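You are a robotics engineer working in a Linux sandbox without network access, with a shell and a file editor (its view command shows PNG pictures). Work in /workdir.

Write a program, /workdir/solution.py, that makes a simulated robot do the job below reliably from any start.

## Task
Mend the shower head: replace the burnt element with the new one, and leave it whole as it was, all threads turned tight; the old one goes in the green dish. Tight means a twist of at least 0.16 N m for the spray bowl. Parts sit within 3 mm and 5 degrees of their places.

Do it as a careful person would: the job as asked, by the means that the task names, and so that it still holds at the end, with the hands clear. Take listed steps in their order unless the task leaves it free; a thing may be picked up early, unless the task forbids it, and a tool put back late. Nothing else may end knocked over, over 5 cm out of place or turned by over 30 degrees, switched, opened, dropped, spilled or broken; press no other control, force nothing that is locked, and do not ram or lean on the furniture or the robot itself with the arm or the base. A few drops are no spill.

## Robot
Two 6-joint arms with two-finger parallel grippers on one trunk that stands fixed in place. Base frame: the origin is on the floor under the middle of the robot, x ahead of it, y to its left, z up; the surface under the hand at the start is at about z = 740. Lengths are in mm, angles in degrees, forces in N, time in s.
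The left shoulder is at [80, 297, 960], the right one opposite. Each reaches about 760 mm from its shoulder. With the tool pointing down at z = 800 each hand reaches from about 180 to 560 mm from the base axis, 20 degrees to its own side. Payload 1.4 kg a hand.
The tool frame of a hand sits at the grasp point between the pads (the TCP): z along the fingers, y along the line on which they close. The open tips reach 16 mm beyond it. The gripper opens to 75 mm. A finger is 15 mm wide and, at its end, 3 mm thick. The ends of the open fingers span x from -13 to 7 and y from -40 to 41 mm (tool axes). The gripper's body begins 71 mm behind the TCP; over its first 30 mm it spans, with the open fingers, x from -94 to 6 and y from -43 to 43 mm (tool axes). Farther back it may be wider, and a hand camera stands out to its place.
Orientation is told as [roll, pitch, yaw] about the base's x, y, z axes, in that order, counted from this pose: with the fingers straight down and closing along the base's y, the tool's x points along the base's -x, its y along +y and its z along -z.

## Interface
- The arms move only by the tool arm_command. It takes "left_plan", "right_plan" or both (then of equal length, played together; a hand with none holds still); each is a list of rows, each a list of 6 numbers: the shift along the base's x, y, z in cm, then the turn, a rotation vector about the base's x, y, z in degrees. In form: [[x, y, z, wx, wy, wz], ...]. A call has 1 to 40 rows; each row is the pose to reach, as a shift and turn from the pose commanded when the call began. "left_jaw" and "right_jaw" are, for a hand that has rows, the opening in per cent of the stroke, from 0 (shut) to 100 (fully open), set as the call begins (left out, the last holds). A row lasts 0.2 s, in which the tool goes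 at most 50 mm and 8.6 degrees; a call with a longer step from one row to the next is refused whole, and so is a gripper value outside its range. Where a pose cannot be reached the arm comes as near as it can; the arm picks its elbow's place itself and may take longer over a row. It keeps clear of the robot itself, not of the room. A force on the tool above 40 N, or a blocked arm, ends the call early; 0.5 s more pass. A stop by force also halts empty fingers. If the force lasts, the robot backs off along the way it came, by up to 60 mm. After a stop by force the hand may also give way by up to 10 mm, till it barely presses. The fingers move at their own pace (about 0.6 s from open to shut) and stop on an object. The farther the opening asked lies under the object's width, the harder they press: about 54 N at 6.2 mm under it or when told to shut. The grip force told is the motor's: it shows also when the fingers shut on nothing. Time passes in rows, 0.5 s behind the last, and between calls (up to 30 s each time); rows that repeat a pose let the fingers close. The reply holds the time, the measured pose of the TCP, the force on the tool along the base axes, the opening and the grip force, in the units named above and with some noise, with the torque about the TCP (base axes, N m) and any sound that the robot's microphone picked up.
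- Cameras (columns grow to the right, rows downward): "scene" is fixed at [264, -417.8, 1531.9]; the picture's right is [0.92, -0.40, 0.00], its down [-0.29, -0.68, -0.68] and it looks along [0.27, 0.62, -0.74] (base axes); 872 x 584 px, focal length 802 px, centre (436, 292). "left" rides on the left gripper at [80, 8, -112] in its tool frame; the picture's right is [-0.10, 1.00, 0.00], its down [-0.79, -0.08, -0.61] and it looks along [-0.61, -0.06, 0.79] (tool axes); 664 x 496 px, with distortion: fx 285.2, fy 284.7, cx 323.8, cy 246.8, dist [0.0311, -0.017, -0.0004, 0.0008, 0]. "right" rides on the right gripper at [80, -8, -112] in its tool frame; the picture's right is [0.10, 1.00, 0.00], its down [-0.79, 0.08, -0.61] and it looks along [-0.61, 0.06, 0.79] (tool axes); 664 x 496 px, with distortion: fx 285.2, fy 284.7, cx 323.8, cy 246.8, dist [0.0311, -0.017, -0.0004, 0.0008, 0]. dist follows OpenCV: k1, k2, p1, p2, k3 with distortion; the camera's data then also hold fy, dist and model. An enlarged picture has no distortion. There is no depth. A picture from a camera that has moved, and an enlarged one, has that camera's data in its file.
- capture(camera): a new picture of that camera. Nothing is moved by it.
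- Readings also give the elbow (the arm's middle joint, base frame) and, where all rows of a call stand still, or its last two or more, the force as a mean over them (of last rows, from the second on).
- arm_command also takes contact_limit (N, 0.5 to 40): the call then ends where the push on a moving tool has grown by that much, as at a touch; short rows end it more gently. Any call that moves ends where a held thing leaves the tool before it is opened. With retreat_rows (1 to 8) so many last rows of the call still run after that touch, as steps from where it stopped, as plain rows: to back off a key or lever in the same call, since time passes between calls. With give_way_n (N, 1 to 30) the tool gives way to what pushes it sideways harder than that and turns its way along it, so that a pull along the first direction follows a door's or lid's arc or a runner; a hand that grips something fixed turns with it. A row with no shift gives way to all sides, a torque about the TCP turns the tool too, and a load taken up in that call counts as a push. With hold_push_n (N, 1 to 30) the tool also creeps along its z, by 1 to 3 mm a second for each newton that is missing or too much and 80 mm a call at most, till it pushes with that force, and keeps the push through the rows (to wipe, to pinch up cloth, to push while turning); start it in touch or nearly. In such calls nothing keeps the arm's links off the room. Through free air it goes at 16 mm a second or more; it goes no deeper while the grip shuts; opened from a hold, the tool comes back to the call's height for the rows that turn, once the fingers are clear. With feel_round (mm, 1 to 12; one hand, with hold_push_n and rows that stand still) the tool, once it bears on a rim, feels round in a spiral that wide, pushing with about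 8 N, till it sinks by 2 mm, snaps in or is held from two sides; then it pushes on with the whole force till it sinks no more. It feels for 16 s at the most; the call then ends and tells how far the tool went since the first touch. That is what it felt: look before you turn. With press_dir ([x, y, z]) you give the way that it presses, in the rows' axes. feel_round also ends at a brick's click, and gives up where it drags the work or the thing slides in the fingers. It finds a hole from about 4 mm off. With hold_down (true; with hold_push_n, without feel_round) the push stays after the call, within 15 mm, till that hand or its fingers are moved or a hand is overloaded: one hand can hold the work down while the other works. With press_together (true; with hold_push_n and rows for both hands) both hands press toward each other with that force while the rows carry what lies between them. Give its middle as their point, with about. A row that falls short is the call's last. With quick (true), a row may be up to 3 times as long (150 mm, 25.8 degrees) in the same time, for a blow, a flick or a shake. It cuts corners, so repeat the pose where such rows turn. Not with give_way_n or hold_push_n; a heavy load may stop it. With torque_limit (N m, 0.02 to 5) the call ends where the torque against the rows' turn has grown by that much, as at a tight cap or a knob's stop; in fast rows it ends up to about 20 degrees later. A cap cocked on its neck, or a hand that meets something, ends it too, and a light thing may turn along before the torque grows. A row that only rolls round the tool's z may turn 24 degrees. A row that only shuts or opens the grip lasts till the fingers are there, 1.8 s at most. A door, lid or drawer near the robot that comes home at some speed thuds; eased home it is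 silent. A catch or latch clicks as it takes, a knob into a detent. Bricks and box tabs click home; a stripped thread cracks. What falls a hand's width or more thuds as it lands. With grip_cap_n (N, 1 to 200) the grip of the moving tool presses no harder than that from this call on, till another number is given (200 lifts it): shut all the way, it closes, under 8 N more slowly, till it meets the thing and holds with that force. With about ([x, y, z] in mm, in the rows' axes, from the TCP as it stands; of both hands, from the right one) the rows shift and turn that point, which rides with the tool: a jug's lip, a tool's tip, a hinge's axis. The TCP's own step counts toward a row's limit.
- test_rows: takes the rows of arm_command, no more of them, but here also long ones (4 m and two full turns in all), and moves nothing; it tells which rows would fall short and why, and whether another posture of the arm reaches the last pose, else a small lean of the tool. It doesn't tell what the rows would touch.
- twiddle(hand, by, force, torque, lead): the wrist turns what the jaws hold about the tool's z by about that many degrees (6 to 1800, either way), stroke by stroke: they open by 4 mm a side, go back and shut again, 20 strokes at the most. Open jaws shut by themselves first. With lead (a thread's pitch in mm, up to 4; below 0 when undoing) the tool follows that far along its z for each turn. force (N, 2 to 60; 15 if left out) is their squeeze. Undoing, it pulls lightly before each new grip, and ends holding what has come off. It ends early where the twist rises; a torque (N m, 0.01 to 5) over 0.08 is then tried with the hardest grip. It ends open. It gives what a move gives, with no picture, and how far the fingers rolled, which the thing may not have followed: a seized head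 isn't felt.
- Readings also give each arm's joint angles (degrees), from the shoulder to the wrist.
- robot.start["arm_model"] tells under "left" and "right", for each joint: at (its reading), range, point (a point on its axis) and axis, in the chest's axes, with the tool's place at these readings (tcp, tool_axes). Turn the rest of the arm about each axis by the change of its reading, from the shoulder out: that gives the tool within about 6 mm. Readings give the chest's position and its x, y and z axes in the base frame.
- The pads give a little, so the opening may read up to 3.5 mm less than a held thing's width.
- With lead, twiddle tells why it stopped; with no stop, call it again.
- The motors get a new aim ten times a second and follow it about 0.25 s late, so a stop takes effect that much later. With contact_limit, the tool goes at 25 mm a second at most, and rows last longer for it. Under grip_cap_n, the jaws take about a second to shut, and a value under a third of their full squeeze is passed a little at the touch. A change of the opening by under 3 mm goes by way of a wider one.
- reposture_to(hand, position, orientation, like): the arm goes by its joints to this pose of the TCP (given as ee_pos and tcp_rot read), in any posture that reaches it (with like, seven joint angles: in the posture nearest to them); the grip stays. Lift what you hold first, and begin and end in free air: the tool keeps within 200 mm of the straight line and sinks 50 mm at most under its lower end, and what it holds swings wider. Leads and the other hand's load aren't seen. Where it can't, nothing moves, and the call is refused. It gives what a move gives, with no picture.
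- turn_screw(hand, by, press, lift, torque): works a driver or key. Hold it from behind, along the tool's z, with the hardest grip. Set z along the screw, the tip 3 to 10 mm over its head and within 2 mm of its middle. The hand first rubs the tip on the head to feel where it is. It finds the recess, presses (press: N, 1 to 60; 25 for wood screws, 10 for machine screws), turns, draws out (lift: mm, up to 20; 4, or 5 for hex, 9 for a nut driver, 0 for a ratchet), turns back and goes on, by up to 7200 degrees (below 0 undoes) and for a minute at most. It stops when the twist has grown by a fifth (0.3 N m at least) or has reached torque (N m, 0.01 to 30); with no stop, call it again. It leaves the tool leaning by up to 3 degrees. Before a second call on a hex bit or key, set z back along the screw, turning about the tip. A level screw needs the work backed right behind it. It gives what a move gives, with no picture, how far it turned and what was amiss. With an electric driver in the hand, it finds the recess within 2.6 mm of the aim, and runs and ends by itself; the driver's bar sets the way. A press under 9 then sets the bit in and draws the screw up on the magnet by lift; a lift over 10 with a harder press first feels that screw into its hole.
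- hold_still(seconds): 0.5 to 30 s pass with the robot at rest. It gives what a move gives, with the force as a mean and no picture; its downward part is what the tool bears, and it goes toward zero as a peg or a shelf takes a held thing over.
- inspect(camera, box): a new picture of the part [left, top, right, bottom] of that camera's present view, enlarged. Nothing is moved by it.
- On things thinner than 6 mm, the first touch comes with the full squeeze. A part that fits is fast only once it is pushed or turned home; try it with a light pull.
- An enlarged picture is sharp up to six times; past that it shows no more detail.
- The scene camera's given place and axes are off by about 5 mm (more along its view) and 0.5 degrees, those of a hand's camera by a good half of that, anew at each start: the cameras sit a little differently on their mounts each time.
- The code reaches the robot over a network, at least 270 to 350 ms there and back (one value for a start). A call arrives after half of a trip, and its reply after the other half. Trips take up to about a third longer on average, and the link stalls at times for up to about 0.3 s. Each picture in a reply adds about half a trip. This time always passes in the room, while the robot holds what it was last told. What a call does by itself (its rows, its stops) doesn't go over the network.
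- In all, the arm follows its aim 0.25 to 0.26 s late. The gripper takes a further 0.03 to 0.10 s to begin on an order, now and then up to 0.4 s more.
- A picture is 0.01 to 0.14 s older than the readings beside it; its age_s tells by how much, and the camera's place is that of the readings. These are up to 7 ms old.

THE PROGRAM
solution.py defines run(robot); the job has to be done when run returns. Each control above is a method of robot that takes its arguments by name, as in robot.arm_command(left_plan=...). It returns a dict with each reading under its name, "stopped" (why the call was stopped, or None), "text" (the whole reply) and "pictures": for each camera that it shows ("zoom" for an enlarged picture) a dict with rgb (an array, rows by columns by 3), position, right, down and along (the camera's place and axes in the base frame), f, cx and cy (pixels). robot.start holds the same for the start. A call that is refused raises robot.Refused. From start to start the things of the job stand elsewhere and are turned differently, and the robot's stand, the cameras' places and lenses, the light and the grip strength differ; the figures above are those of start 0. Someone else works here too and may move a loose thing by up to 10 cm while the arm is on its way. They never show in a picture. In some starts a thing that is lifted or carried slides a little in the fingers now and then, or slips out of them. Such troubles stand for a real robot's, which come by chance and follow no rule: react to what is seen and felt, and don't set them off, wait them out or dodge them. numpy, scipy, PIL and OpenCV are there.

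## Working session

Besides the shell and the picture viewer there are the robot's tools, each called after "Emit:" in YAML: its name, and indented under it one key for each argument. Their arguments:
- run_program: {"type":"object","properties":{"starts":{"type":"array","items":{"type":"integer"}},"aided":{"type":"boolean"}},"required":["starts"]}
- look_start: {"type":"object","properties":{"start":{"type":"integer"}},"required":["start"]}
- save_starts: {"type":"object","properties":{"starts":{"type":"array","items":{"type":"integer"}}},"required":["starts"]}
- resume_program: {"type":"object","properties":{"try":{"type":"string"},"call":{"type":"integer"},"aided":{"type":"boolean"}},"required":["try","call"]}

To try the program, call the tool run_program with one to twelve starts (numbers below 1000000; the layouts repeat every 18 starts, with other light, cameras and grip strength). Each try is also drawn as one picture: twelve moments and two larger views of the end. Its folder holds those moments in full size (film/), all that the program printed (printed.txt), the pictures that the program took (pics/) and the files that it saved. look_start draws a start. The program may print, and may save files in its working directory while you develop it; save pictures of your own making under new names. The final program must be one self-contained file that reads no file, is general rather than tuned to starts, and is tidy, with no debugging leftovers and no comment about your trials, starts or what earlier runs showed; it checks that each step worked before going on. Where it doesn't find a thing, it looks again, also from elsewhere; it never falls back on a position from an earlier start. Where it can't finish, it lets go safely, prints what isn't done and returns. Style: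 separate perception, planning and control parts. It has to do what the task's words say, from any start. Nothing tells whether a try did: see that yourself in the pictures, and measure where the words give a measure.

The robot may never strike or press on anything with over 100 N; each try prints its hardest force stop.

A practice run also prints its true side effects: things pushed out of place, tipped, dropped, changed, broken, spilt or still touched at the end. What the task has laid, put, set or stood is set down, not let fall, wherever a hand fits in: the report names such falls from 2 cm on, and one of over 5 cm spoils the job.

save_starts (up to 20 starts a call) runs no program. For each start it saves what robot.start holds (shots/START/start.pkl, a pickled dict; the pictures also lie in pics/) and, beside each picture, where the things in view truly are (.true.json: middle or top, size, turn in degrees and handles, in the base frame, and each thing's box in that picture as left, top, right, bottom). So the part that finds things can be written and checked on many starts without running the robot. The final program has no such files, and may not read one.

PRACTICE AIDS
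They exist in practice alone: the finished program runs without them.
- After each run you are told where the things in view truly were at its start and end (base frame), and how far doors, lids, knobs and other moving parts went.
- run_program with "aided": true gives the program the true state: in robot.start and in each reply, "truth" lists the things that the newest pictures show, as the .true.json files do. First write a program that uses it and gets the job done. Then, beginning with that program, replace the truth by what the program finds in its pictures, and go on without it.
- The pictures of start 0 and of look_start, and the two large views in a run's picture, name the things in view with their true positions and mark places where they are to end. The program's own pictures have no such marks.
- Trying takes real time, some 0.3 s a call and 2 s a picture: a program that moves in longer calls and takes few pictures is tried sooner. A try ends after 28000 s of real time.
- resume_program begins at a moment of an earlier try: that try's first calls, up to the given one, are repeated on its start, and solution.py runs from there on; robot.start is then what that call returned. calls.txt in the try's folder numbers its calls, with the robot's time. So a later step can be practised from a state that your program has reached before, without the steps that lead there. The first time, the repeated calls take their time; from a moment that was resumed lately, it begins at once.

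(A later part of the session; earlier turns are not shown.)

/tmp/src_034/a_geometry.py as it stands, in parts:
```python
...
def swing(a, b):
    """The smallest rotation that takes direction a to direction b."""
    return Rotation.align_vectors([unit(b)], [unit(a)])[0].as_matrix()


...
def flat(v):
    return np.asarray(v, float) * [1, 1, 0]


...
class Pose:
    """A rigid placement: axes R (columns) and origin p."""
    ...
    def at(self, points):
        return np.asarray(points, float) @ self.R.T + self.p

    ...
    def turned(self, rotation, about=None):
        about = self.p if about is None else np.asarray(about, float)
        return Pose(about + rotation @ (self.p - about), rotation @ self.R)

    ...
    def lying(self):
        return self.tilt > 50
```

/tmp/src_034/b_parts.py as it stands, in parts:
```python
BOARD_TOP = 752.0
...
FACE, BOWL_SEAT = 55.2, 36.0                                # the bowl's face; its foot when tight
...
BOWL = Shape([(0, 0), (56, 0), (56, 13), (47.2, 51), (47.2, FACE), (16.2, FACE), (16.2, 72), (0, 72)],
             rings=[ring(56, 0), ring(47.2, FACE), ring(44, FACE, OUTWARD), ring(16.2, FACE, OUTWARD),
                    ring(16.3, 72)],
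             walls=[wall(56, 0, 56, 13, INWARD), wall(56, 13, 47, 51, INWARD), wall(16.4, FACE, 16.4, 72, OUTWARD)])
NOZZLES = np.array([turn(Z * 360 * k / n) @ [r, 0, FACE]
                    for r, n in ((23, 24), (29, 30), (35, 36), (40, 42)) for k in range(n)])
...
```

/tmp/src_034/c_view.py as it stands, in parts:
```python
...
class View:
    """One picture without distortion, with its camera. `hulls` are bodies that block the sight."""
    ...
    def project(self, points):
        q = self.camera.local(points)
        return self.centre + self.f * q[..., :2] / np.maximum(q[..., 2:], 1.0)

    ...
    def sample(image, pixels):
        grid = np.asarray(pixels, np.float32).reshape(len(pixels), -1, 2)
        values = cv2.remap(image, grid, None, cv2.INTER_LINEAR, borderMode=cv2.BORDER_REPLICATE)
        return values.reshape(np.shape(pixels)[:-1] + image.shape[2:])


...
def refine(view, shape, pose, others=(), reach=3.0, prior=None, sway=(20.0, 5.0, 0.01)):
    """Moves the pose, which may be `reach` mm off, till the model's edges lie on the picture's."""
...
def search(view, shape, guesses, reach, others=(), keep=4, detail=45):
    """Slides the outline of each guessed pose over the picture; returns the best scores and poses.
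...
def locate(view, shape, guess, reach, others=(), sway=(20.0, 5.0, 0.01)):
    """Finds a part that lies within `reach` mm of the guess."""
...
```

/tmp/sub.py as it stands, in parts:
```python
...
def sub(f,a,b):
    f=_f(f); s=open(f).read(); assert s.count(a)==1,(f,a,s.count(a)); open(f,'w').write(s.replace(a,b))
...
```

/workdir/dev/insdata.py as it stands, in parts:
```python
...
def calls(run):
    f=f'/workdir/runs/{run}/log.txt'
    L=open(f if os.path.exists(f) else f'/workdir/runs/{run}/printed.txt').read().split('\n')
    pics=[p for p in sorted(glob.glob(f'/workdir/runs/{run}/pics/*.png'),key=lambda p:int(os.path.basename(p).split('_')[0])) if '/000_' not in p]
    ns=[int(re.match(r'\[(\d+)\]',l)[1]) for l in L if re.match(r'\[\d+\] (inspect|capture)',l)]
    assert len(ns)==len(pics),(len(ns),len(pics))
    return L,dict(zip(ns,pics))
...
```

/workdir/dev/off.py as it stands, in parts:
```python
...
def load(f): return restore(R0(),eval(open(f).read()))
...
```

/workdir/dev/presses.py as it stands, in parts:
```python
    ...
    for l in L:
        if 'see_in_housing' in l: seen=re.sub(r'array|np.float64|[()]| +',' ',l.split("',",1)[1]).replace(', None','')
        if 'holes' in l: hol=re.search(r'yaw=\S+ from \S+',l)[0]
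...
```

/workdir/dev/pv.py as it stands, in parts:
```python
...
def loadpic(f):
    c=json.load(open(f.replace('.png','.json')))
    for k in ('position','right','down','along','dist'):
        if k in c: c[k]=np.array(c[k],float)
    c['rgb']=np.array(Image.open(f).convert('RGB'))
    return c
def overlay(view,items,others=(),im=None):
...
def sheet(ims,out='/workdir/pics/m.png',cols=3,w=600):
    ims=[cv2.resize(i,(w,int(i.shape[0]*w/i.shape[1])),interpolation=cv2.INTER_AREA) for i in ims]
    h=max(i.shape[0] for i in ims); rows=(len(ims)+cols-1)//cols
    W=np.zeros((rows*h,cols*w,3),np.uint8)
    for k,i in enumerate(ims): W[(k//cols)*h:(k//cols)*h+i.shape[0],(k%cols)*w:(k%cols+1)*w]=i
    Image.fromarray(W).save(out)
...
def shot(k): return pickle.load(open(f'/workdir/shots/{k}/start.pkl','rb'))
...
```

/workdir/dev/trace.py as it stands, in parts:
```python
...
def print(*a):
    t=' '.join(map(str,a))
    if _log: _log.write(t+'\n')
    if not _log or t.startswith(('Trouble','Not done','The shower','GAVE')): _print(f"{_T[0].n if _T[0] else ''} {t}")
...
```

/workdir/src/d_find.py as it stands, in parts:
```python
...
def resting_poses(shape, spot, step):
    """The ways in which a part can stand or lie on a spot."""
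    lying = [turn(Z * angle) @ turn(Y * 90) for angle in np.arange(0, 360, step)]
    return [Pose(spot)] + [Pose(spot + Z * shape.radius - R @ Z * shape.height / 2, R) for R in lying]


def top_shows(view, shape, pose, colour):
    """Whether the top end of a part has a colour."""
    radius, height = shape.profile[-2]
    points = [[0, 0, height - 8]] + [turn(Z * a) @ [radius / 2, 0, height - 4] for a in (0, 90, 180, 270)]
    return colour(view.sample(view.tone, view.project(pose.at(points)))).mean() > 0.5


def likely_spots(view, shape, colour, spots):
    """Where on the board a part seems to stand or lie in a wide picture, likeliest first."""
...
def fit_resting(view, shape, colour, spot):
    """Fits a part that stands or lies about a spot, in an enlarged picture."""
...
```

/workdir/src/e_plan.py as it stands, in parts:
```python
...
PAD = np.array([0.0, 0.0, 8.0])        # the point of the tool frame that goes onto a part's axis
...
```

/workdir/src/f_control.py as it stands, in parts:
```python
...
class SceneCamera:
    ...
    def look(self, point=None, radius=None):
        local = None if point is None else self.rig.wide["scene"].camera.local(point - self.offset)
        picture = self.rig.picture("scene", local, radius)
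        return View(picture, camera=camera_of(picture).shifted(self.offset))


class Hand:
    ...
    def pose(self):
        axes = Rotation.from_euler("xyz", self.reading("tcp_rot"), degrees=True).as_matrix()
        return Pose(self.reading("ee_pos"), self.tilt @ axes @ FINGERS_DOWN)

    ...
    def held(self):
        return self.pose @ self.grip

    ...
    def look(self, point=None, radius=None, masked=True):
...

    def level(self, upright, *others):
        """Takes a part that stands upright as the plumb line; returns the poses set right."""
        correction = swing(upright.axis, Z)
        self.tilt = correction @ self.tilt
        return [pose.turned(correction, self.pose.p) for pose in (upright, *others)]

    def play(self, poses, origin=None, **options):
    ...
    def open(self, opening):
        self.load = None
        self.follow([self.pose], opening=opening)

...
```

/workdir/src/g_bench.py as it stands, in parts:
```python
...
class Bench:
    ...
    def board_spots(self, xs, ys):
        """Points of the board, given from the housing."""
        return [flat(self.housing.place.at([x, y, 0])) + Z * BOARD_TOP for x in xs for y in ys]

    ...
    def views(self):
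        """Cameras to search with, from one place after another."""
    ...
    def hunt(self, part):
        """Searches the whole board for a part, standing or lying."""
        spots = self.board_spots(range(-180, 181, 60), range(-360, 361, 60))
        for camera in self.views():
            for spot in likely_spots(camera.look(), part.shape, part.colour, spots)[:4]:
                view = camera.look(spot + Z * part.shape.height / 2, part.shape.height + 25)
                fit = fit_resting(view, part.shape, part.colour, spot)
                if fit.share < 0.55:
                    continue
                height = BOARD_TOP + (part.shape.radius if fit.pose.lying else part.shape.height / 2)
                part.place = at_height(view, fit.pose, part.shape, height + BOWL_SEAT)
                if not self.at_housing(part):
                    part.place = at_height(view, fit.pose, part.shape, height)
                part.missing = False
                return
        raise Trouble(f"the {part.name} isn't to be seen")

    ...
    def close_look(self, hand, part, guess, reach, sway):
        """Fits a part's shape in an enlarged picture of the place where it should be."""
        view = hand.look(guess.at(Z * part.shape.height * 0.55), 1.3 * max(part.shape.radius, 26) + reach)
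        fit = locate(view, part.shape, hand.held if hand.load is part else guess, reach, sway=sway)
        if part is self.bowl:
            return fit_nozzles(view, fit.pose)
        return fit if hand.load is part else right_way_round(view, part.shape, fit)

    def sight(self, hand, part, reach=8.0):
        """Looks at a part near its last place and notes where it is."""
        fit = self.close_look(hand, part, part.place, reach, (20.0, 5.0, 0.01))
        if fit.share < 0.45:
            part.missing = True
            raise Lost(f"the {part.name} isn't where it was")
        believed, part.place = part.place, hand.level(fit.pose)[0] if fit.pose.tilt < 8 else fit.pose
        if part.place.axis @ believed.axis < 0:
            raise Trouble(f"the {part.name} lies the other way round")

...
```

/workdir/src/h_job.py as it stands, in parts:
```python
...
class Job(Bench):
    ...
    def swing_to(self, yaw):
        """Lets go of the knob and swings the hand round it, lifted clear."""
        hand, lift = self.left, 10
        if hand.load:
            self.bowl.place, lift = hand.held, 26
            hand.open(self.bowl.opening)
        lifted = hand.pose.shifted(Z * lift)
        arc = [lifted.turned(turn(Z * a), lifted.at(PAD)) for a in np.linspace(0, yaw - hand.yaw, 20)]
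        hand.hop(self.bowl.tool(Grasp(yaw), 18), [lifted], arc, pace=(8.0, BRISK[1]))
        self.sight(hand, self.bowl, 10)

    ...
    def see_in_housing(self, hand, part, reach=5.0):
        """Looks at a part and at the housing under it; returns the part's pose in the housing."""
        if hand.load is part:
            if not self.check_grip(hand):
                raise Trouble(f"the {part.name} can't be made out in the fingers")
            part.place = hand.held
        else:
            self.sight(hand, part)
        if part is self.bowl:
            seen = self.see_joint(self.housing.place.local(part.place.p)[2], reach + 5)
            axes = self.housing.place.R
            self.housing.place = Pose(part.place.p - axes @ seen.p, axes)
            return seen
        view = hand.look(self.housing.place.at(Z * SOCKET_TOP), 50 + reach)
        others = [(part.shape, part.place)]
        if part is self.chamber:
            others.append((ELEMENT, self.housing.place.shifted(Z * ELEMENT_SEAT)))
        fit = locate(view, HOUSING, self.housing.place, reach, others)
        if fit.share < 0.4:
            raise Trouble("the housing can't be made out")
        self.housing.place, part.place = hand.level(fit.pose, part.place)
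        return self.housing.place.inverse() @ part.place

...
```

View /workdir/pics/m.png

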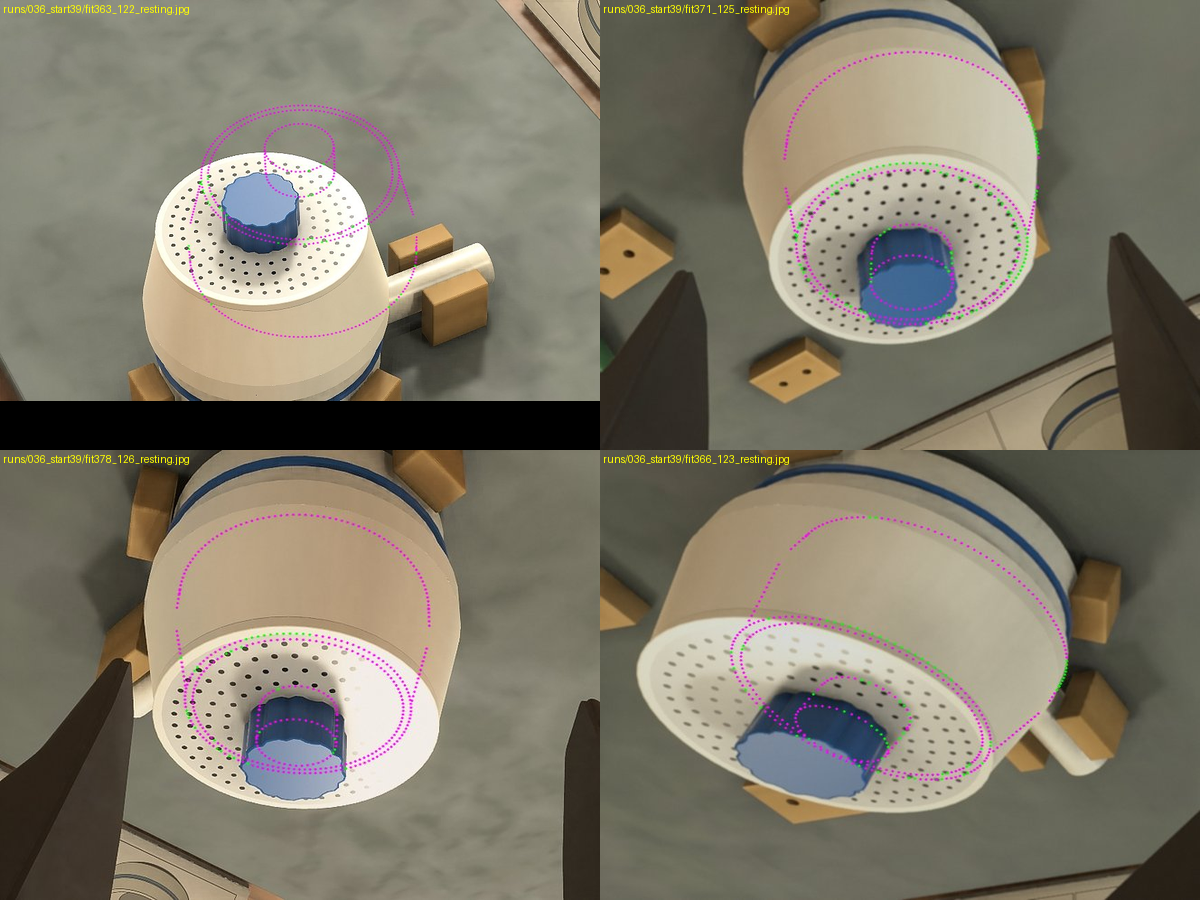

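```bash
cd /workdir; cat dev/probe.py; grep -n "#####\|Trouble\|heard" runs/036_start39/log.txt | head -20 | cut -c1-200; grep -E "see_in_housing|hold_push|TRUE|\[ *-?0\. +-?0\. +-7\. |pins|holes" runs/036_start39/log.txt | sed -n 1,120p | sed "s/np.float64//g; s/array//g" | cut -c1-210
```

```text
_att=Job.attempt
def _attempt(self,step):
    print(f'##### {step.__name__} t={self.rig.robot.t} undone={self.undone:.0f}')
    r=_att(self,step)
    if r and step.__name__ not in('withdraw','free_hands') and CHECK: checkpoint(self,step.__name__)
    return r
Job.attempt=_attempt
def _wrap(cls,name,show=None):
    f=getattr(cls,name)
    def g(self,*a,**k):
        r=f(self,*a,**k)
        if show: print('   ',name,show(self,r,*a,**k))
        return r
    g.__name__=name; setattr(cls,name,g)
_wrap(Job,'see_in_housing',lambda s,r,h,p,*a,**k:(p.name,r.p,r.axis[:2]*57.3,round(r.yaw,1),tr(p.name,'housing')))
_wrap(Job,'bowl_height',lambda s,r,*a:(round(r,1),round(s.undone),tr('bowl','housing')))
_wrap(Job,'best_grasp',lambda s,r,h,p,*a,**k:(h.side,p.name,r))
_wrap(Job,'hunt',lambda s,r,p:(p.name,p.middle,p.place.axis*57.3,tr(p.name)))
_wrap(Job,'see_dish',lambda s,r,c:(r,s.dish and s.dish.p,tr('green dish')))
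_wrap(Job,'take',lambda s,r,h,p:(p.name,round(s.undone),tr(p.name)))
_wrap(Job,'put_down',lambda s,r,h,p:(p.p,tr('')))
_fr=fit_resting
def fit_resting(view,shape,colour,spot):
    f=_fr(view,shape,colour,spot)
    print(f"      resting {_name(shape)} at {spot} p={f.pose.p} tilt={f.pose.axis*57.3} share={f.share:.2f} n={f.count:.0f}")
    if DRAW: _draw(view,shape,f.pose,(),'resting')
    return f
_fd=find_dish
def find_dish(*a):
    f=_fd(*a); print('      dish',f.pose and f.pose.p,round(float(f.share),2)); return f
_df=dish_filled
def dish_filled(view,dish):
    span = np.arange(-46, 47, 2.0)
    tone = view.sample(view.tone, view.project(dish.at([[x, y, 16] for x in span for y in span])))
    r=_df(view,dish); print('      filled',r,round(float(np.mean((tone[:, 0] > tone[:, 1] - 0.03) & (tone[:, 1] < 4.9))),3)); tr('burnt','green'); return r
_wrap(Job,'into_dish',lambda s,r,h,g:(h.side,round(r[0],1),round((r[1]@g).tilt),(r[1]@g).p-s.dish.p))
CHECK=True

def run(robot):
    j=restore(robot,STATE); hand,new=j.left,j.new
    j.take_new(hand); j.stand_up(hand)
    spin=j.plugging(hand,hand.grip)[1]
    j.carry_over(hand, RIM, hand.yaw + wrap(j.housing.place.yaw + spin - hand.held.yaw))
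    j.line_up(hand, 60, 4.0, reach=30)
    j.see_pins(hand)
    j.housing.place = fit_holes(hand.look(j.housing.place.at(Z * SOCKET_TOP), 28), j.housing.place)
    spin=j.plugging(hand,hand.grip)[1]
    def line(height,off,sp,within=0.5):
        for attempt in range(8):
            seen=j.see_in_housing(hand,new); twist=wrap(sp-seen.yaw); slack=1+.15*attempt
            foot=j.housing.place.at(Z*height+off)
            if abs(twist)>1.2*slack or seen.tilt>2*slack: hand.hop(hand.holding(hand.standing_on(foot,hand.yaw+twist)))
            elif np.hypot(*(seen.p-off)[:2])>within*slack or abs(seen.p[2]-height)>1.5*slack: hand.hop(hand.pose.shifted(foot-hand.held.p))
            else: return seen,attempt
        return j.see_in_housing(hand,new),9
    out=turn(Z*(hand.yaw-j.housing.place.yaw))
    for tw,a,b in [(0,0,0),(3,0,0),(-3,0,0),(6,0,0),(-6,0,0),(0,1.2,0),(0,-1.2,0),(0,2.2,0),(0,-2.2,0),(0,0,1.5),(0,0,-1.5),(0,0,0)]:
        s0,n=line(SOCKET_TOP+3,out@[a,b,0],spin+tw); p0=hand.pose
        hand.shift(-Z*7)
        s1=j.see_in_housing(hand,new)
        print('PROBE',(tw,a,b),'n',n,'before',s0.p@out,round(wrap(s0.yaw-spin),1),'after',s1.p@out,round(wrap(s1.yaw-spin),1),'tilt',(s0.axis@out)[:2]*57.3,(s1.axis@out)[:2]*57.3,'moved',(hand.pose.p-p0.p)@turn(Z*hand.yaw),'F',hand.reading('wrist_force'),'lean',round(angle_between(hand.pose.axis,-hand.held.axis),1))
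        if j.catch_holds(): print('PROBE latched'); return
    for f in (4,7):
        p0=hand.pose; hand.press(f,2.0); print('PROBE press',f,j.catch_holds(),hand.pose.p-p0.p)
        if j.latched: break
1:##### insert_new t=0 undone=900
194:Trouble: the new element doesn't click in
208:Trouble: the new element sits badly in the fingers
276:[283] t=619.5 arm_ left 8 [0. 0. 0. 0. 0. 0.] {'hold_push_n': 4.0, 'press_dir': [0, 0, -1]} -> p=[520.9, 96.2, 819.5] r=[-11.2, -50.9, 5.5] F=[-3.7, 0.7, 5.0] Tz=0.01 w=30.7 g=39.6 ['heard: snap']
287:##### refit_chamber t=625.8 undone=900
355:##### refit_bowl t=676.1 undone=900
467:Trouble: the spray bowl isn't where it was
496:Trouble: the spray bowl isn't to be seen
523:Trouble: the spray bowl isn't to be seen
550:Trouble: the spray bowl isn't to be seen
577:Trouble: the spray bowl isn't to be seen
604:Trouble: the spray bowl isn't to be seen
631:Trouble: the spray bowl isn't to be seen
658:Trouble: the spray bowl isn't to be seen
660:##### withdraw t=1410.6 undone=827
      pins yaw=-27.0 share=0.75 n=535
      TRUE [('new element', [430.0, -50.0, 776.0], 61.0, 0)]
      TRUE [('new element', [521.0, 91.0, 857.0], 89.0, 1), ('shower housing', [556.0, 89.0, 774.0], -89.0, 0)]
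    see_in_housing ('new element', ([-3. ,  1.4, 80.4]), ([-0.1,  0.7]), -0.9, None)
      TRUE [('new element', [521.0, 91.0, 838.0], 89.0, 1), ('shower housing', [556.0, 89.0, 774.0], -89.0, 0)]
    see_in_housing ('new element', ([-2.7,  1.6, 61.2]), ([0.8, 0.1]), -0.8, None)
      pins yaw=2.3 share=0.60 n=476
      holes yaw=4.6 from 1.1
      TRUE [('new element', [521.0, 91.0, 838.0], 89.0, 1), ('shower housing', [556.0, 89.0, 774.0], -89.0, 0)]
    see_in_housing ('new element', ([-2.5,  1.8, 61. ]), ([0.8, 0.1]), -2.3, None)
      TRUE [('new element', [524.0, 92.0, 818.0], 91.0, 1), ('shower housing', [556.0, 89.0, 774.0], -89.0, 0)]
    see_in_housing ('new element', ([ 0.1,  2.4, 41.3]), ([-0.2,  0.2]), -0.1, None)
      TRUE [('new element', [524.0, 89.0, 820.0], 91.0, 1), ('shower housing', [556.0, 89.0, 774.0], -89.0, 0)]
    see_in_housing ('new element', ([ 0.8, -0.3, 43.5]), ([-0.2,  0.4]), -0.0, None)
[179] t=436.8 arm_ left 3 [ 0.  0. -7.  0.  0.  0.]  -> p=[520.2, 93.9, 824.6] r=[-11.9, -52.7, -3.2] F=[0.5, 0.4, 2.4] Tz=-0.04 w=30.8 g=39.9 
[180] t=439.2 arm_ left 8 [0. 0. 0. 0. 0. 0.] {'hold_push_n': 4.0, 'press_dir': [0, 0, -1]} -> p=[522.9, 93.8, 823.4] r=[-12.2, -53.6, -2.7] F=[-2.0, 1.6, 4.3] Tz=0.0 w=30.7 g=39.8 
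      TRUE [('new element', [526.0, 89.0, 813.0], 91.0, 3), ('shower housing', [556.0, 89.0, 774.0], -89.0, 0)]
    see_in_housing ('new element', ([ 1.3, -0.4, 36.8]), ([ 2.6, -0.3]), 0.1, None)
      TRUE [('new element', [525.0, 89.0, 817.0], 91.0, 3), ('shower housing', [556.0, 89.0, 774.0], -89.0, 0)]
    see_in_housing ('new element', ([-0.4,  0.3, 40.1]), ([ 3.5, -0.6]), 0.1, None)
      TRUE [('new element', [521.0, 87.0, 821.0], 88.0, 1), ('shower housing', [556.0, 89.0, 774.0], -89.0, 0)]
    see_in_housing ('new element', ([-3.1, -1.8, 44.7]), ([0.2, 0.4]), -3.0, None)
      TRUE [('new element', [523.0, 90.0, 818.0], 88.0, 1), ('shower housing', [556.0, 89.0, 774.0], -89.0, 0)]
    see_in_housing ('new element', ([-1.5,  0.8, 41.1]), ([1. , 0.1]), -3.0, None)
      TRUE [('new element', [524.0, 90.0, 818.0], 88.0, 1), ('shower housing', [556.0, 89.0, 774.0], -89.0, 0)]
    see_in_housing ('new element', ([-0.2,  0.3, 41.4]), ([1.2, 0.1]), -3.0, None)
[195] t=459.9 arm_ left 3 [ 0.  0. -7.  0.  0.  0.]  -> p=[521.8, 96.1, 822.8] r=[-13.0, -56.0, -4.9] F=[-4.8, 1.4, 5.2] Tz=0.08 w=30.7 g=40.6 
[196] t=462.2 arm_ left 8 [0. 0. 0. 0. 0. 0.] {'hold_push_n': 4.0, 'press_dir': [0, 0, -1]} -> p=[522.2, 95.9, 822.5] r=[-13.0, -56.1, -5.0] F=[-5.9, 1.8, 5.2] Tz=0.13 w=30.7 g=39.6 
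      TRUE [('new element', [526.0, 89.0, 813.0], 88.0, 1), ('shower housing', [557.0, 89.0, 774.0], -90.0, 0)]
    see_in_housing ('new element', ([ 0.8, -0.3, 35.9]), ([0.8, 0.1]), -3.1, None)
      TRUE [('new element', [527.0, 89.0, 820.0], 88.0, 1), ('shower housing', [556.0, 90.0, 774.0], -90.0, 0)]
    see_in_housing ('new element', ([ 3. , -1.6, 42.9]), ([-0.3,  0.6]), -3.2, None)
      TRUE [('new element', [522.0, 92.0, 821.0], 94.0, 1), ('shower housing', [556.0, 90.0, 774.0], -90.0, 0)]
    see_in_housing ('new element', ([-2.7,  2.7, 44.6]), ([ 1.3, -0.9]), 2.5, None)
      TRUE [('new element', [524.0, 90.0, 817.0], 94.0, 1), ('shower housing', [556.0, 90.0, 774.0], -90.0, 0)]
    see_in_housing ('new element', ([-1.1,  0.5, 41.2]), ([ 1. , -1.1]), 2.5, None)
      TRUE [('new element', [525.0, 89.0, 819.0], 94.0, 1), ('shower housing', [556.0, 90.0, 774.0], -90.0, 0)]
    see_in_housing ('new element', ([ 0.3, -0.1, 41.7]), ([ 1.2, -1.1]), 2.6, None)
[211] t=482.6 arm_ left 3 [ 0.  0. -7.  0.  0.  0.]  -> p=[522.4, 93.4, 822.8] r=[-10.6, -55.8, -1.3] F=[-3.6, 2.3, 5.4] Tz=-0.04 w=30.7 g=40.5 
[212] t=484.9 arm_ left 8 [0. 0. 0. 0. 0. 0.] {'hold_push_n': 4.0, 'press_dir': [0, 0, -1]} -> p=[522.8, 93.1, 822.4] r=[-10.6, -56.0, -1.2] F=[-4.2, 2.4, 5.8] Tz=-0.1 w=30.7 g=40.2 
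      TRUE [('new element', [526.0, 89.0, 814.0], 94.0, 1), ('shower housing', [557.0, 89.0, 774.0], -89.0, 0)]
    see_in_housing ('new element', ([ 0.7, -0.3, 37. ]), ([ 1., -1.]), 2.7, None)
      TRUE [('new element', [527.0, 88.0, 821.0], 94.0, 1), ('shower housing', [557.0, 89.0, 774.0], -89.0, 0)]
    see_in_housing ('new element', ([ 1.7, -1.2, 43.9]), ([ 1.2, -0.8]), 2.8, None)
      TRUE [('new element', [523.0, 88.0, 819.0], 86.0, 1), ('shower housing', [557.0, 89.0, 774.0], -89.0, 0)]
    see_in_housing ('new element', ([-2.3, -1.1, 41.8]), ([ 1.2, -0.1]), -5.8, None)
      TRUE [('new element', [525.0, 90.0, 819.0], 86.0, 1), ('shower housing', [557.0, 89.0, 774.0], -89.0, 0)]
    see_in_housing ('new element', ([-0.2,  0.7, 42. ]), ([ 1.4, -0.2]), -5.8, None)
[224] t=501.3 arm_ left 3 [ 0.  0. -7.  0.  0.  0.]  -> p=[522.5, 97.1, 823.6] r=[-13.3, -56.8, -7.5] F=[-1.7, -0.4, 3.2] Tz=0.05 w=30.7 g=39.6 
[225] t=503.7 arm_ left 8 [0. 0. 0. 0. 0. 0.] {'hold_push_n': 4.0, 'press_dir': [0, 0, -1]} -> p=[523.5, 96.3, 823.1] r=[-13.4, -57.2, -7.5] F=[-4.7, 1.2, 4.9] Tz=0.08 w=30.7 g=40.1 
      TRUE [('new element', [527.0, 89.0, 814.0], 86.0, 2), ('shower housing', [557.0, 89.0, 774.0], -90.0, 0)]
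    see_in_housing ('new element', ([ 0.4, -0.5, 37.2]), ([ 2.1, -0.4]), -6.0, None)
      TRUE [('new element', [527.0, 89.0, 820.0], 86.0, 2), ('shower housing', [557.0, 89.0, 774.0], -90.0, 0)]
    see_in_housing ('new element', ([ 1.2, -0.9, 43.2]), ([ 2. , -0.2]), -6.1, None)
      TRUE [('new element', [522.0, 93.0, 820.0], 98.0, 1), ('shower housing', [557.0, 89.0, 774.0], -90.0, 0)]
    see_in_housing ('new element', ([-3.2,  4.1, 43.7]), ([ 0.6, -0.7]), 5.7, None)
      TRUE [('new element', [525.0, 89.0, 819.0], 98.0, 1), ('shower housing', [557.0, 89.0, 774.0], -90.0, 0)]
    see_in_housing ('new element', ([-0.2,  0.2, 41.8]), ([ 0.6, -0.7]), 5.7, None)
[237] t=520.1 arm_ left 3 [ 0.  0. -7.  0.  0.  0.]  -> p=[523.7, 92.9, 822.8] r=[-11.3, -59.0, 2.8] F=[-4.1, 1.5, 5.4] Tz=-0.05 w=30.7 g=39.7 
[238] t=522.5 arm_ left 8 [0. 0. 0. 0. 0. 0.] {'hold_push_n': 4.0, 'press_dir': [0, 0, -1]} -> p=[524.2, 93.4, 822.5] r=[-11.4, -59.3, 3.1] F=[-5.1, 2.3, 7.2] Tz=-0.08 w=30.7 g=39.6 
      TRUE [('new element', [526.0, 88.0, 815.0], 98.0, 1), ('shower housing', [557.0, 90.0, 774.0], -90.0, 0)]
    see_in_housing ('new element', ([ 0.5, -0.7, 38. ]), ([ 0.9, -0.7]), 6.0, None)
[246] t=543.9 arm_ left 18 [0. 0. 0. 0. 0. 0.] {'hold_push_n': 2.0, 'press_dir': [0, 0, -1]} -> p=[440.7, 225.3, 768.3] r=[-7.1, 27.4, -127.2] F=[-0.7, -0.6, 2.7] Tz=0.04 w=30.7 g=40.1 
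      TRUE [('heating chamber', [478.0, 317.0, 780.0], -59.0, 0), ('new element', [455.0, 224.0, 768.0], -40.0, 90), ('spray bowl', [634.0, 323.0, 788.0], 115.0, 0), ('burnt element', [507.0, -167.0, 772.0], -1
      pins yaw=-49.9 share=0.32 n=217
      TRUE [('new element', [454.0, 224.0, 768.0], -41.0, 90)]
      TRUE [('new element', [530.0, 92.0, 850.0], 90.0, 7), ('shower housing', [558.0, 90.0, 774.0], -90.0, 0)]
    see_in_housing ('new element', ([ 6.7,  4.5, 73.7]), ([-3.6, -6. ]), -0.0, None)
      TRUE [('new element', [522.0, 91.0, 834.0], 89.0, 1), ('shower housing', [558.0, 90.0, 774.0], -90.0, 0)]
    see_in_housing ('new element', ([-2.1,  2. , 57.6]), ([-0.8, -0.9]), 0.7, None)
      pins yaw=1.3 share=0.66 n=471
      holes yaw=4.1 from 4.6
      TRUE [('new element', [523.0, 91.0, 834.0], 89.0, 1), ('shower housing', [558.0, 90.0, 774.0], -90.0, 0)]
    see_in_housing ('new element', ([-2.1,  2. , 57.5]), ([-0.7, -0.9]), -2.8, None)
      TRUE [('new element', [524.0, 89.0, 818.0], 92.0, 1), ('shower housing', [558.0, 90.0, 774.0], -90.0, 0)]
    see_in_housing ('new element', ([-1. , -0.5, 41.1]), ([0.9, 0.7]), -0.7, None)
      TRUE [('new element', [526.0, 89.0, 820.0], 92.0, 1), ('shower housing', [558.0, 90.0, 774.0], -90.0, 0)]
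    see_in_housing ('new element', ([ 0.4, -1.5, 43. ]), ([0.7, 0.9]), -0.5, None)
      TRUE [('new element', [525.0, 89.0, 819.0], 92.0, 1), ('shower housing', [558.0, 90.0, 774.0], -90.0, 0)]
    see_in_housing ('new element', ([-0.3, -0.9, 42.4]), ([0.7, 0.9]), -0.4, None)
[282] t=617.1 arm_ left 3 [ 0.  0. -7.  0.  0.  0.]  -> p=[520.7, 95.9, 826.0] r=[-11.5, -51.0, 5.6] F=[0.2, 0.7, 1.8] Tz=-0.01 w=30.7 g=39.4 
[283] t=619.5 arm_ left 8 [0. 0. 0. 0. 0. 0.] {'hold_push_n': 4.0, 'press_dir': [0, 0, -1]} -> p=[520.9, 96.2, 819.5] r=[-11.2, -50.9, 5.5] F=[-3.7, 0.7, 5.0] Tz=0.01 w=30.7 g=39.6 ['heard: snap']
      TRUE [('new element', [526.0, 89.0, 808.0], 92.0, 0), ('shower housing', [558.0, 90.0, 774.0], -90.0, 0)]
    see_in_housing ('new element', ([ 0.1,  0.1, 31.1]), ([ 0. , -0.1]), -0.2, None)
      TRUE [('heating chamber', [478.0, 317.0, 780.0], -59.0, 0)]
      TRUE [('heating chamber', [532.0, 90.0, 884.0], -85.0, 0), ('shower housing', [558.0, 90.0, 774.0], -90.0, 0)]
    see_in_housing ('chamber', ([  5.6,   0.4, 104.2]), ([ 0.4, -0.3]), -3.5, None)
      TRUE [('heating chamber', [523.0, 90.0, 872.0], -85.0, 1), ('shower housing', [558.0, 90.0, 774.0], -90.0, 0)]
    see_in_housing ('chamber', ([-2.9,  0.5, 91.6]), ([ 1.1, -0.6]), -3.5, None)
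      TRUE [('heating chamber', [523.0, 90.0, 872.0], -85.0, 1), ('shower housing', [558.0, 90.0, 774.0], -90.0, 0)]
    see_in_housing ('chamber', ([-3.2,  0.5, 91.3]), ([ 1.1, -0.6]), -3.5, None)
      TRUE [('heating chamber', [525.0, 89.0, 823.0], -85.0, 1), ('shower housing', [558.0, 90.0, 774.0], -90.0, 0)]
    see_in_housing ('chamber', ([-1. , -0.5, 42.7]), ([ 1.2, -0.7]), -3.5, None)
      TRUE [('heating chamber', [527.0, 88.0, 824.0], -85.0, 1), ('shower housing', [558.0, 90.0, 774.0], -90.0, 0)]
    see_in_housing ('chamber', ([ 0.3, -1. , 44.2]), ([ 1. , -0.6]), -3.4, None)
[312] t=668.0 arm_ left 10 [0. 0. 0. 0. 0. 0.] {'hold_push_n': 3.0, 'press_dir': [0, 0, -1]} -> p=[523.7, 95.3, 825.3] r=[-6.6, -27.9, -20.8] F=[-1.3, 1.6, 7.8] Tz=0.0 w=52.6 g=27.3 
      TRUE [('heating chamber', [527.0, 89.0, 810.0], -85.0, 1), ('shower housing', [558.0, 90.0, 774.0], -90.0, 0)]
    see_in_housing ('chamber', ([ 0.5, -0.7, 30.2]), ([ 1. , -0.7]), -3.4, None)
      TRUE [('heating chamber', [526.0, 89.0, 810.0], -85.0, 0), ('shower housing', [558.0, 90.0, 774.0], -90.0, 0)]
    see_in_housing ('chamber', ([ 0.4, -0.6, 29.8]), ([-0.3,  0.3]), -3.4, None)
      TRUE [('spray bowl', [634.0, 322.0, 788.0], 116.0, 0)]
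      TRUE [('spray bowl', [524.0, 90.0, 898.0], 92.0, 1), ('shower housing', [558.0, 90.0, 774.0], -90.0, 0)]
    see_in_housing ('spray bowl', ([ -3.3,   0.9, 110.6]), ([ 0.8, -0.5]), -32.1, None)
      TRUE [('spray bowl', [528.0, 88.0, 892.0], 92.0, 0), ('shower housing', [558.0, 90.0, 774.0], -90.0, 0)]
    see_in_housing ('spray bowl', ([  0.9,  -1.1, 103.9]), ([ 0.3, -0.3]), -32.1, None)
      TRUE [('spray bowl', [526.0, 89.0, 886.0], 92.0, 0), ('shower housing', [558.0, 90.0, 774.0], -90.0, 0)]
    see_in_housing ('spray bowl', ([-0.3, -0.6, 98.6]), ([ 0.2, -0.2]), -32.2, None)
      TRUE [('spray bowl', [524.0, 91.0, 845.0], 92.0, 3), ('shower housing', [558.0, 90.0, 774.0], -90.0, 0)]
    see_in_housing ('spray bowl', ([-0.4,  1.1, 57.3]), ([-2.4,  1.1]), -32.0, None)
      TRUE [('spray bowl', [525.0, 91.0, 838.0], 92.0, 3), ('shower housing', [558.0, 90.0, 774.0], -90.0, 0)]
    see_in_housing ('spray bowl', ([ 0.9,  0.5, 50.2]), ([-2.4,  1.1]), -32.0, None)
      TRUE [('spray bowl', [525.0, 91.0, 839.0], 92.0, 3), ('shower housing', [558.0, 90.0, 774.0], -90.0, 0)]
    see_in_housing ('spray bowl', ([ 0.4,  0.8, 51.3]), ([-2.6,  1.2]), -32.0, None)
      TRUE [('spray bowl', [525.0, 91.0, 839.0], 92.0, 3), ('shower housing', [558.0, 90.0, 774.0], -90.0, 0)]
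    see_in_housing ('spray bowl', ([ 0.6,  0.4, 51.1]), ([-2.6,  1.3]), -32.1, None)
[353] t=746.5 arm_ left 10 [0. 0. 0. 0. 0. 0.] {'hold_push_n': 3.0, 'press_dir': [0, 0, -1]} -> p=[520.7, 96.2, 866.6] r=[-8.7, -39.6, -15.9] F=[-2.6, 1.2, 4.0] Tz=-0.01 w=32.7 g=35.1 
      TRUE [('spray bowl', [526.0, 90.0, 831.0], 91.0, 0), ('shower housing', [558.0, 90.0, 774.0], -89.0, 0)]
    see_in_housing ('spray bowl', ([ 0.1,  0. , 43.5]), ([-0.1, -0. ]), -32.6, None)
```

```bash
cd /workdir; cat /tmp/sub.py; rm -rf /tmp/src_036; cp -r src /tmp/src_036; cat > /tmp/e1.py <<'EOF'
exec(open('/tmp/sub.py').read())
sub('f','''    def level(self, upright, *others):
        """Takes a part that stands upright as the plumb line; returns the poses set right."""
        correction = swing(upright.axis, Z)
        self.tilt = correction @ self.tilt
        return [pose.turned(correction, self.pose.p) for pose in (upright, *others)]
''','''    def level(self, seen, *others, true_axis=Z):
        """Takes a part whose true axis is known as the plumb line; returns the poses set right."""
        correction = swing(seen.axis, true_axis)
        self.tilt = correction @ self.tilt
        return [pose.turned(correction, self.pose.p) for pose in (seen, *others)]
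''')
sub('h','''            axes = self.housing.place.R
            self.housing.place = Pose(part.place.p - axes @ seen.p, axes)
''','''            axes = self.housing.place.R
            part.place, = hand.level(part.place, true_axis=axes @ seen.axis)
            self.housing.place = Pose(part.place.p - axes @ seen.p, axes)
''')
sub('h','''            self.bowl.place, lift = hand.held, 26
''','''            self.bowl.place, lift = hand.held.turned(swing(hand.held.axis, Z), hand.pose.at(PAD)), 26
''')
sub('g','''        """Searches the whole board for a part, standing or lying."""
        spots = self.board_spots(range(-180, 181, 60), range(-360, 361, 60))
        for camera in self.views():
            for spot in likely_spots(camera.look(), part.shape, part.colour, spots)[:4]:
''','''        """Searches the whole board and the housing for a part, standing or lying."""
        spots = self.board_spots(range(-180, 181, 60), range(-360, 361, 60))
        seat = flat(self.housing.place.p) + Z * (BOARD_TOP + BOWL_SEAT)
        for camera in self.views():
            for spot in likely_spots(camera.look(), part.shape, part.colour, spots)[:4] + [seat]:
''')
sub('g','''        fit = self.close_look(hand, part, part.place, reach, (20.0, 5.0, 0.01))
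        if fit.share < 0.45:
            part.missing = True
''','''        for wider in (0, 20):
            fit = self.close_look(hand, part, part.place, reach + wider, (20.0, 5.0, 0.01))
            if fit.share > 0.45:
                break
        else:
            part.missing = True
''')
EOF
python /tmp/e1.py
cat > dev/t_seat.py <<'EOF'
exec(open('/workdir/dev/insdata.py').read().split("if __name__")[0])
L,P=calls('036_start39')
for n in (363,371,378):
    v=View(loadpic(P[n]))
    f=fit_resting(v,BOWL,is_blue,np.array([524,94,788.]))
    print(n,f.pose.p,f.pose.axis*57,f.share)
EOF
python dev/t_seat.py
```

```text
def _f(f): return f if '/' in f else '/workdir/src/'+{'a':'a_geometry','b':'b_models','p':'b_parts','c':'c_view','d':'d_find','e':'e_plan','f':'f_control','g':'g_bench','h':'h_job'}[f]+'.py'
def sub(f,a,b):
    f=_f(f); s=open(f).read(); assert s.count(a)==1,(f,a,s.count(a)); open(f,'w').write(s.replace(a,b))
def between(f,a,b,new):
    f=_f(f); s=open(f).read(); i=s.index(a); k=s.index(b,i); open(f,'w').write(s[:i]+new+s[k:])
363 [524.  94. 788.] [ 0.  0. 57.] 0.0
371 [520.27  93.31 789.05] [ 3.34  3.89 56.77] 0.6974745988845825
378 [555.92  62.97 856.73] [-29.41  48.79  -1.93] 0.2850287854671478
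```

```bash
cd /workdir; cat > dev/t_seat.py <<'EOF'
exec(open('/workdir/dev/insdata.py').read().split("if __name__")[0])
L,P=calls('036_start39')
v=View(loadpic(P[363]))
spot=np.array([524,94,788.])
ims=[]
for sc,st in search(v,BOWL,resting_poses(BOWL,spot,12),30,keep=8,detail=25)+search(v,BOWL,[Pose(spot)],30,keep=2,detail=25):
    f=refine(v,BOWL,st,reach=4.0,sway=(20,15,.01))
    print(round(sc,2),st.p,st.axis,round(f.share,2),top_shows(v,BOWL,f.pose,is_blue))
ims.append(overlay(v,[(BOWL,Pose(spot))]))
ims.append(overlay(v,[(BOWL,f.pose)]))
sheet(ims,cols=2)
EOF
python dev/t_seat.py
```

```text
0.59 [534.75  90.62 789.02] [-0.01  0.    1.  ] 0.64 False
0.52 [516.71  49.32 836.69] [ 0.31  0.95 -0.01] 0.34 False
0.51 [513.58  50.61 836.47] [ 0.51  0.86 -0.01] 0.28 False
0.44 [523.33  46.35 835.32] [ 0.11  0.99 -0.01] 0.19 False
0.41 [556.17 128.47 852.95] [-0.51 -0.86 -0.01] 0.25 False
0.4 [547.36 132.54 852.99] [-0.32 -0.95 -0.01] 0.34 False
0.4 [511.28  53.27 836.2 ] [ 0.68  0.74 -0.01] 0.21 False
0.38 [534.3   52.86 832.67] [-0.5   0.86 -0.01] 0.17 False
0.59 [534.75  90.62 789.02] [-0.01  0.    1.  ] 0.64 False
0.33 [530.84  83.28 781.64] [-0.    0.01  1.  ] 0.16 True
```

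View /workdir/pics/m.png

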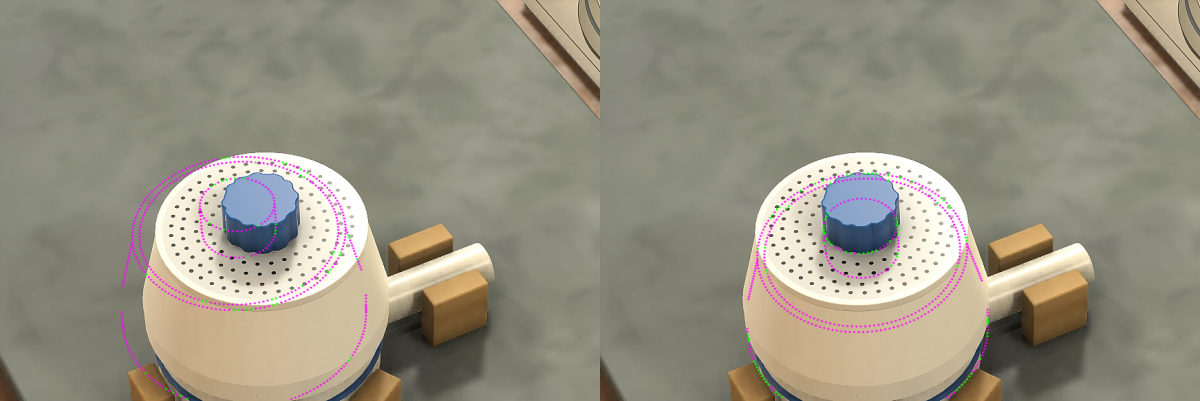

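```bash
cd /workdir; ls shots | wc -l; ls shots/0 shots/0/pics; cat > dev/t_blue.py <<'EOF'
exec(open('/workdir/dev/pv.py').read())
rows=[]
for k in sorted(map(int,os.listdir('shots'))):
    s=shot(k); v=View(s['pictures']['scene'])
    t=json.load(open(glob.glob(f'shots/{k}/pics/*scene*.true.json')[0]))
    T={o['name']:o for o in (t['things'] if isinstance(t,dict) else t)}
    c=np.array(T['spray bowl']['centre'],float)
    fit=locate(v,BOWL,Pose(c-Z*36),20)
    top=v.sample(v.tone,v.project(fit.pose.at([[0,0,72],[5,0,72],[-5,0,72],[0,5,72]]))).mean(0)
    board=np.median(v.sample(v.tone,v.project([[c[0]+x,c[1]+y,752] for x in range(60,200,20) for y in range(-200,200,20)])),0)
    face=np.median(v.sample(v.tone,v.project(fit.pose.at(NOZZLES))),0)
    rows.append((k,fit.share,top[2]-top[0],top[2]-top[1],board[2]-board[0],board[2]-board[1],face[2]-face[0]))
R=np.array(rows); print(R[np.argsort(R[:,2])][:12]); print(R.min(0),R.max(0))
EOF
python dev/t_blue.py
```

```text
18
shots/0:
pics
start.pkl

shots/0/pics:
000_left.json
000_left.png
000_left.true.json
000_right.json
000_right.png
000_right.true.json
000_scene.json
000_scene.png
000_scene.true.json
[[14.    0.62  0.09  0.08 -0.18 -0.13 -0.01]
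 [16.    0.48  0.19  0.1  -0.04 -0.07  0.1 ]
 [12.    0.59  0.2   0.13 -0.14 -0.11 -0.14]
 [ 4.    0.48  0.28  0.17 -0.09 -0.08  0.  ]
 [ 1.    0.74  0.29  0.18 -0.09 -0.08 -0.09]
 [ 0.    0.74  0.36  0.21 -0.1  -0.07 -0.1 ]
 [17.    0.57  0.43  0.21 -0.08 -0.09  0.05]
 [ 8.    0.82  0.43  0.24 -0.09 -0.09 -0.12]
 [ 5.    0.69  0.45  0.22 -0.05 -0.08  0.02]
 [ 9.    0.74  0.46  0.27 -0.1  -0.07 -0.11]
 [11.    0.73  0.48  0.27 -0.1  -0.07 -0.12]
 [15.    0.72  0.5   0.27 -0.1  -0.08 -0.11]]
[ 0.    0.48  0.09  0.08 -0.18 -0.13 -0.14] [17.    0.82  0.58  0.32  0.02 -0.03  0.1 ]
```

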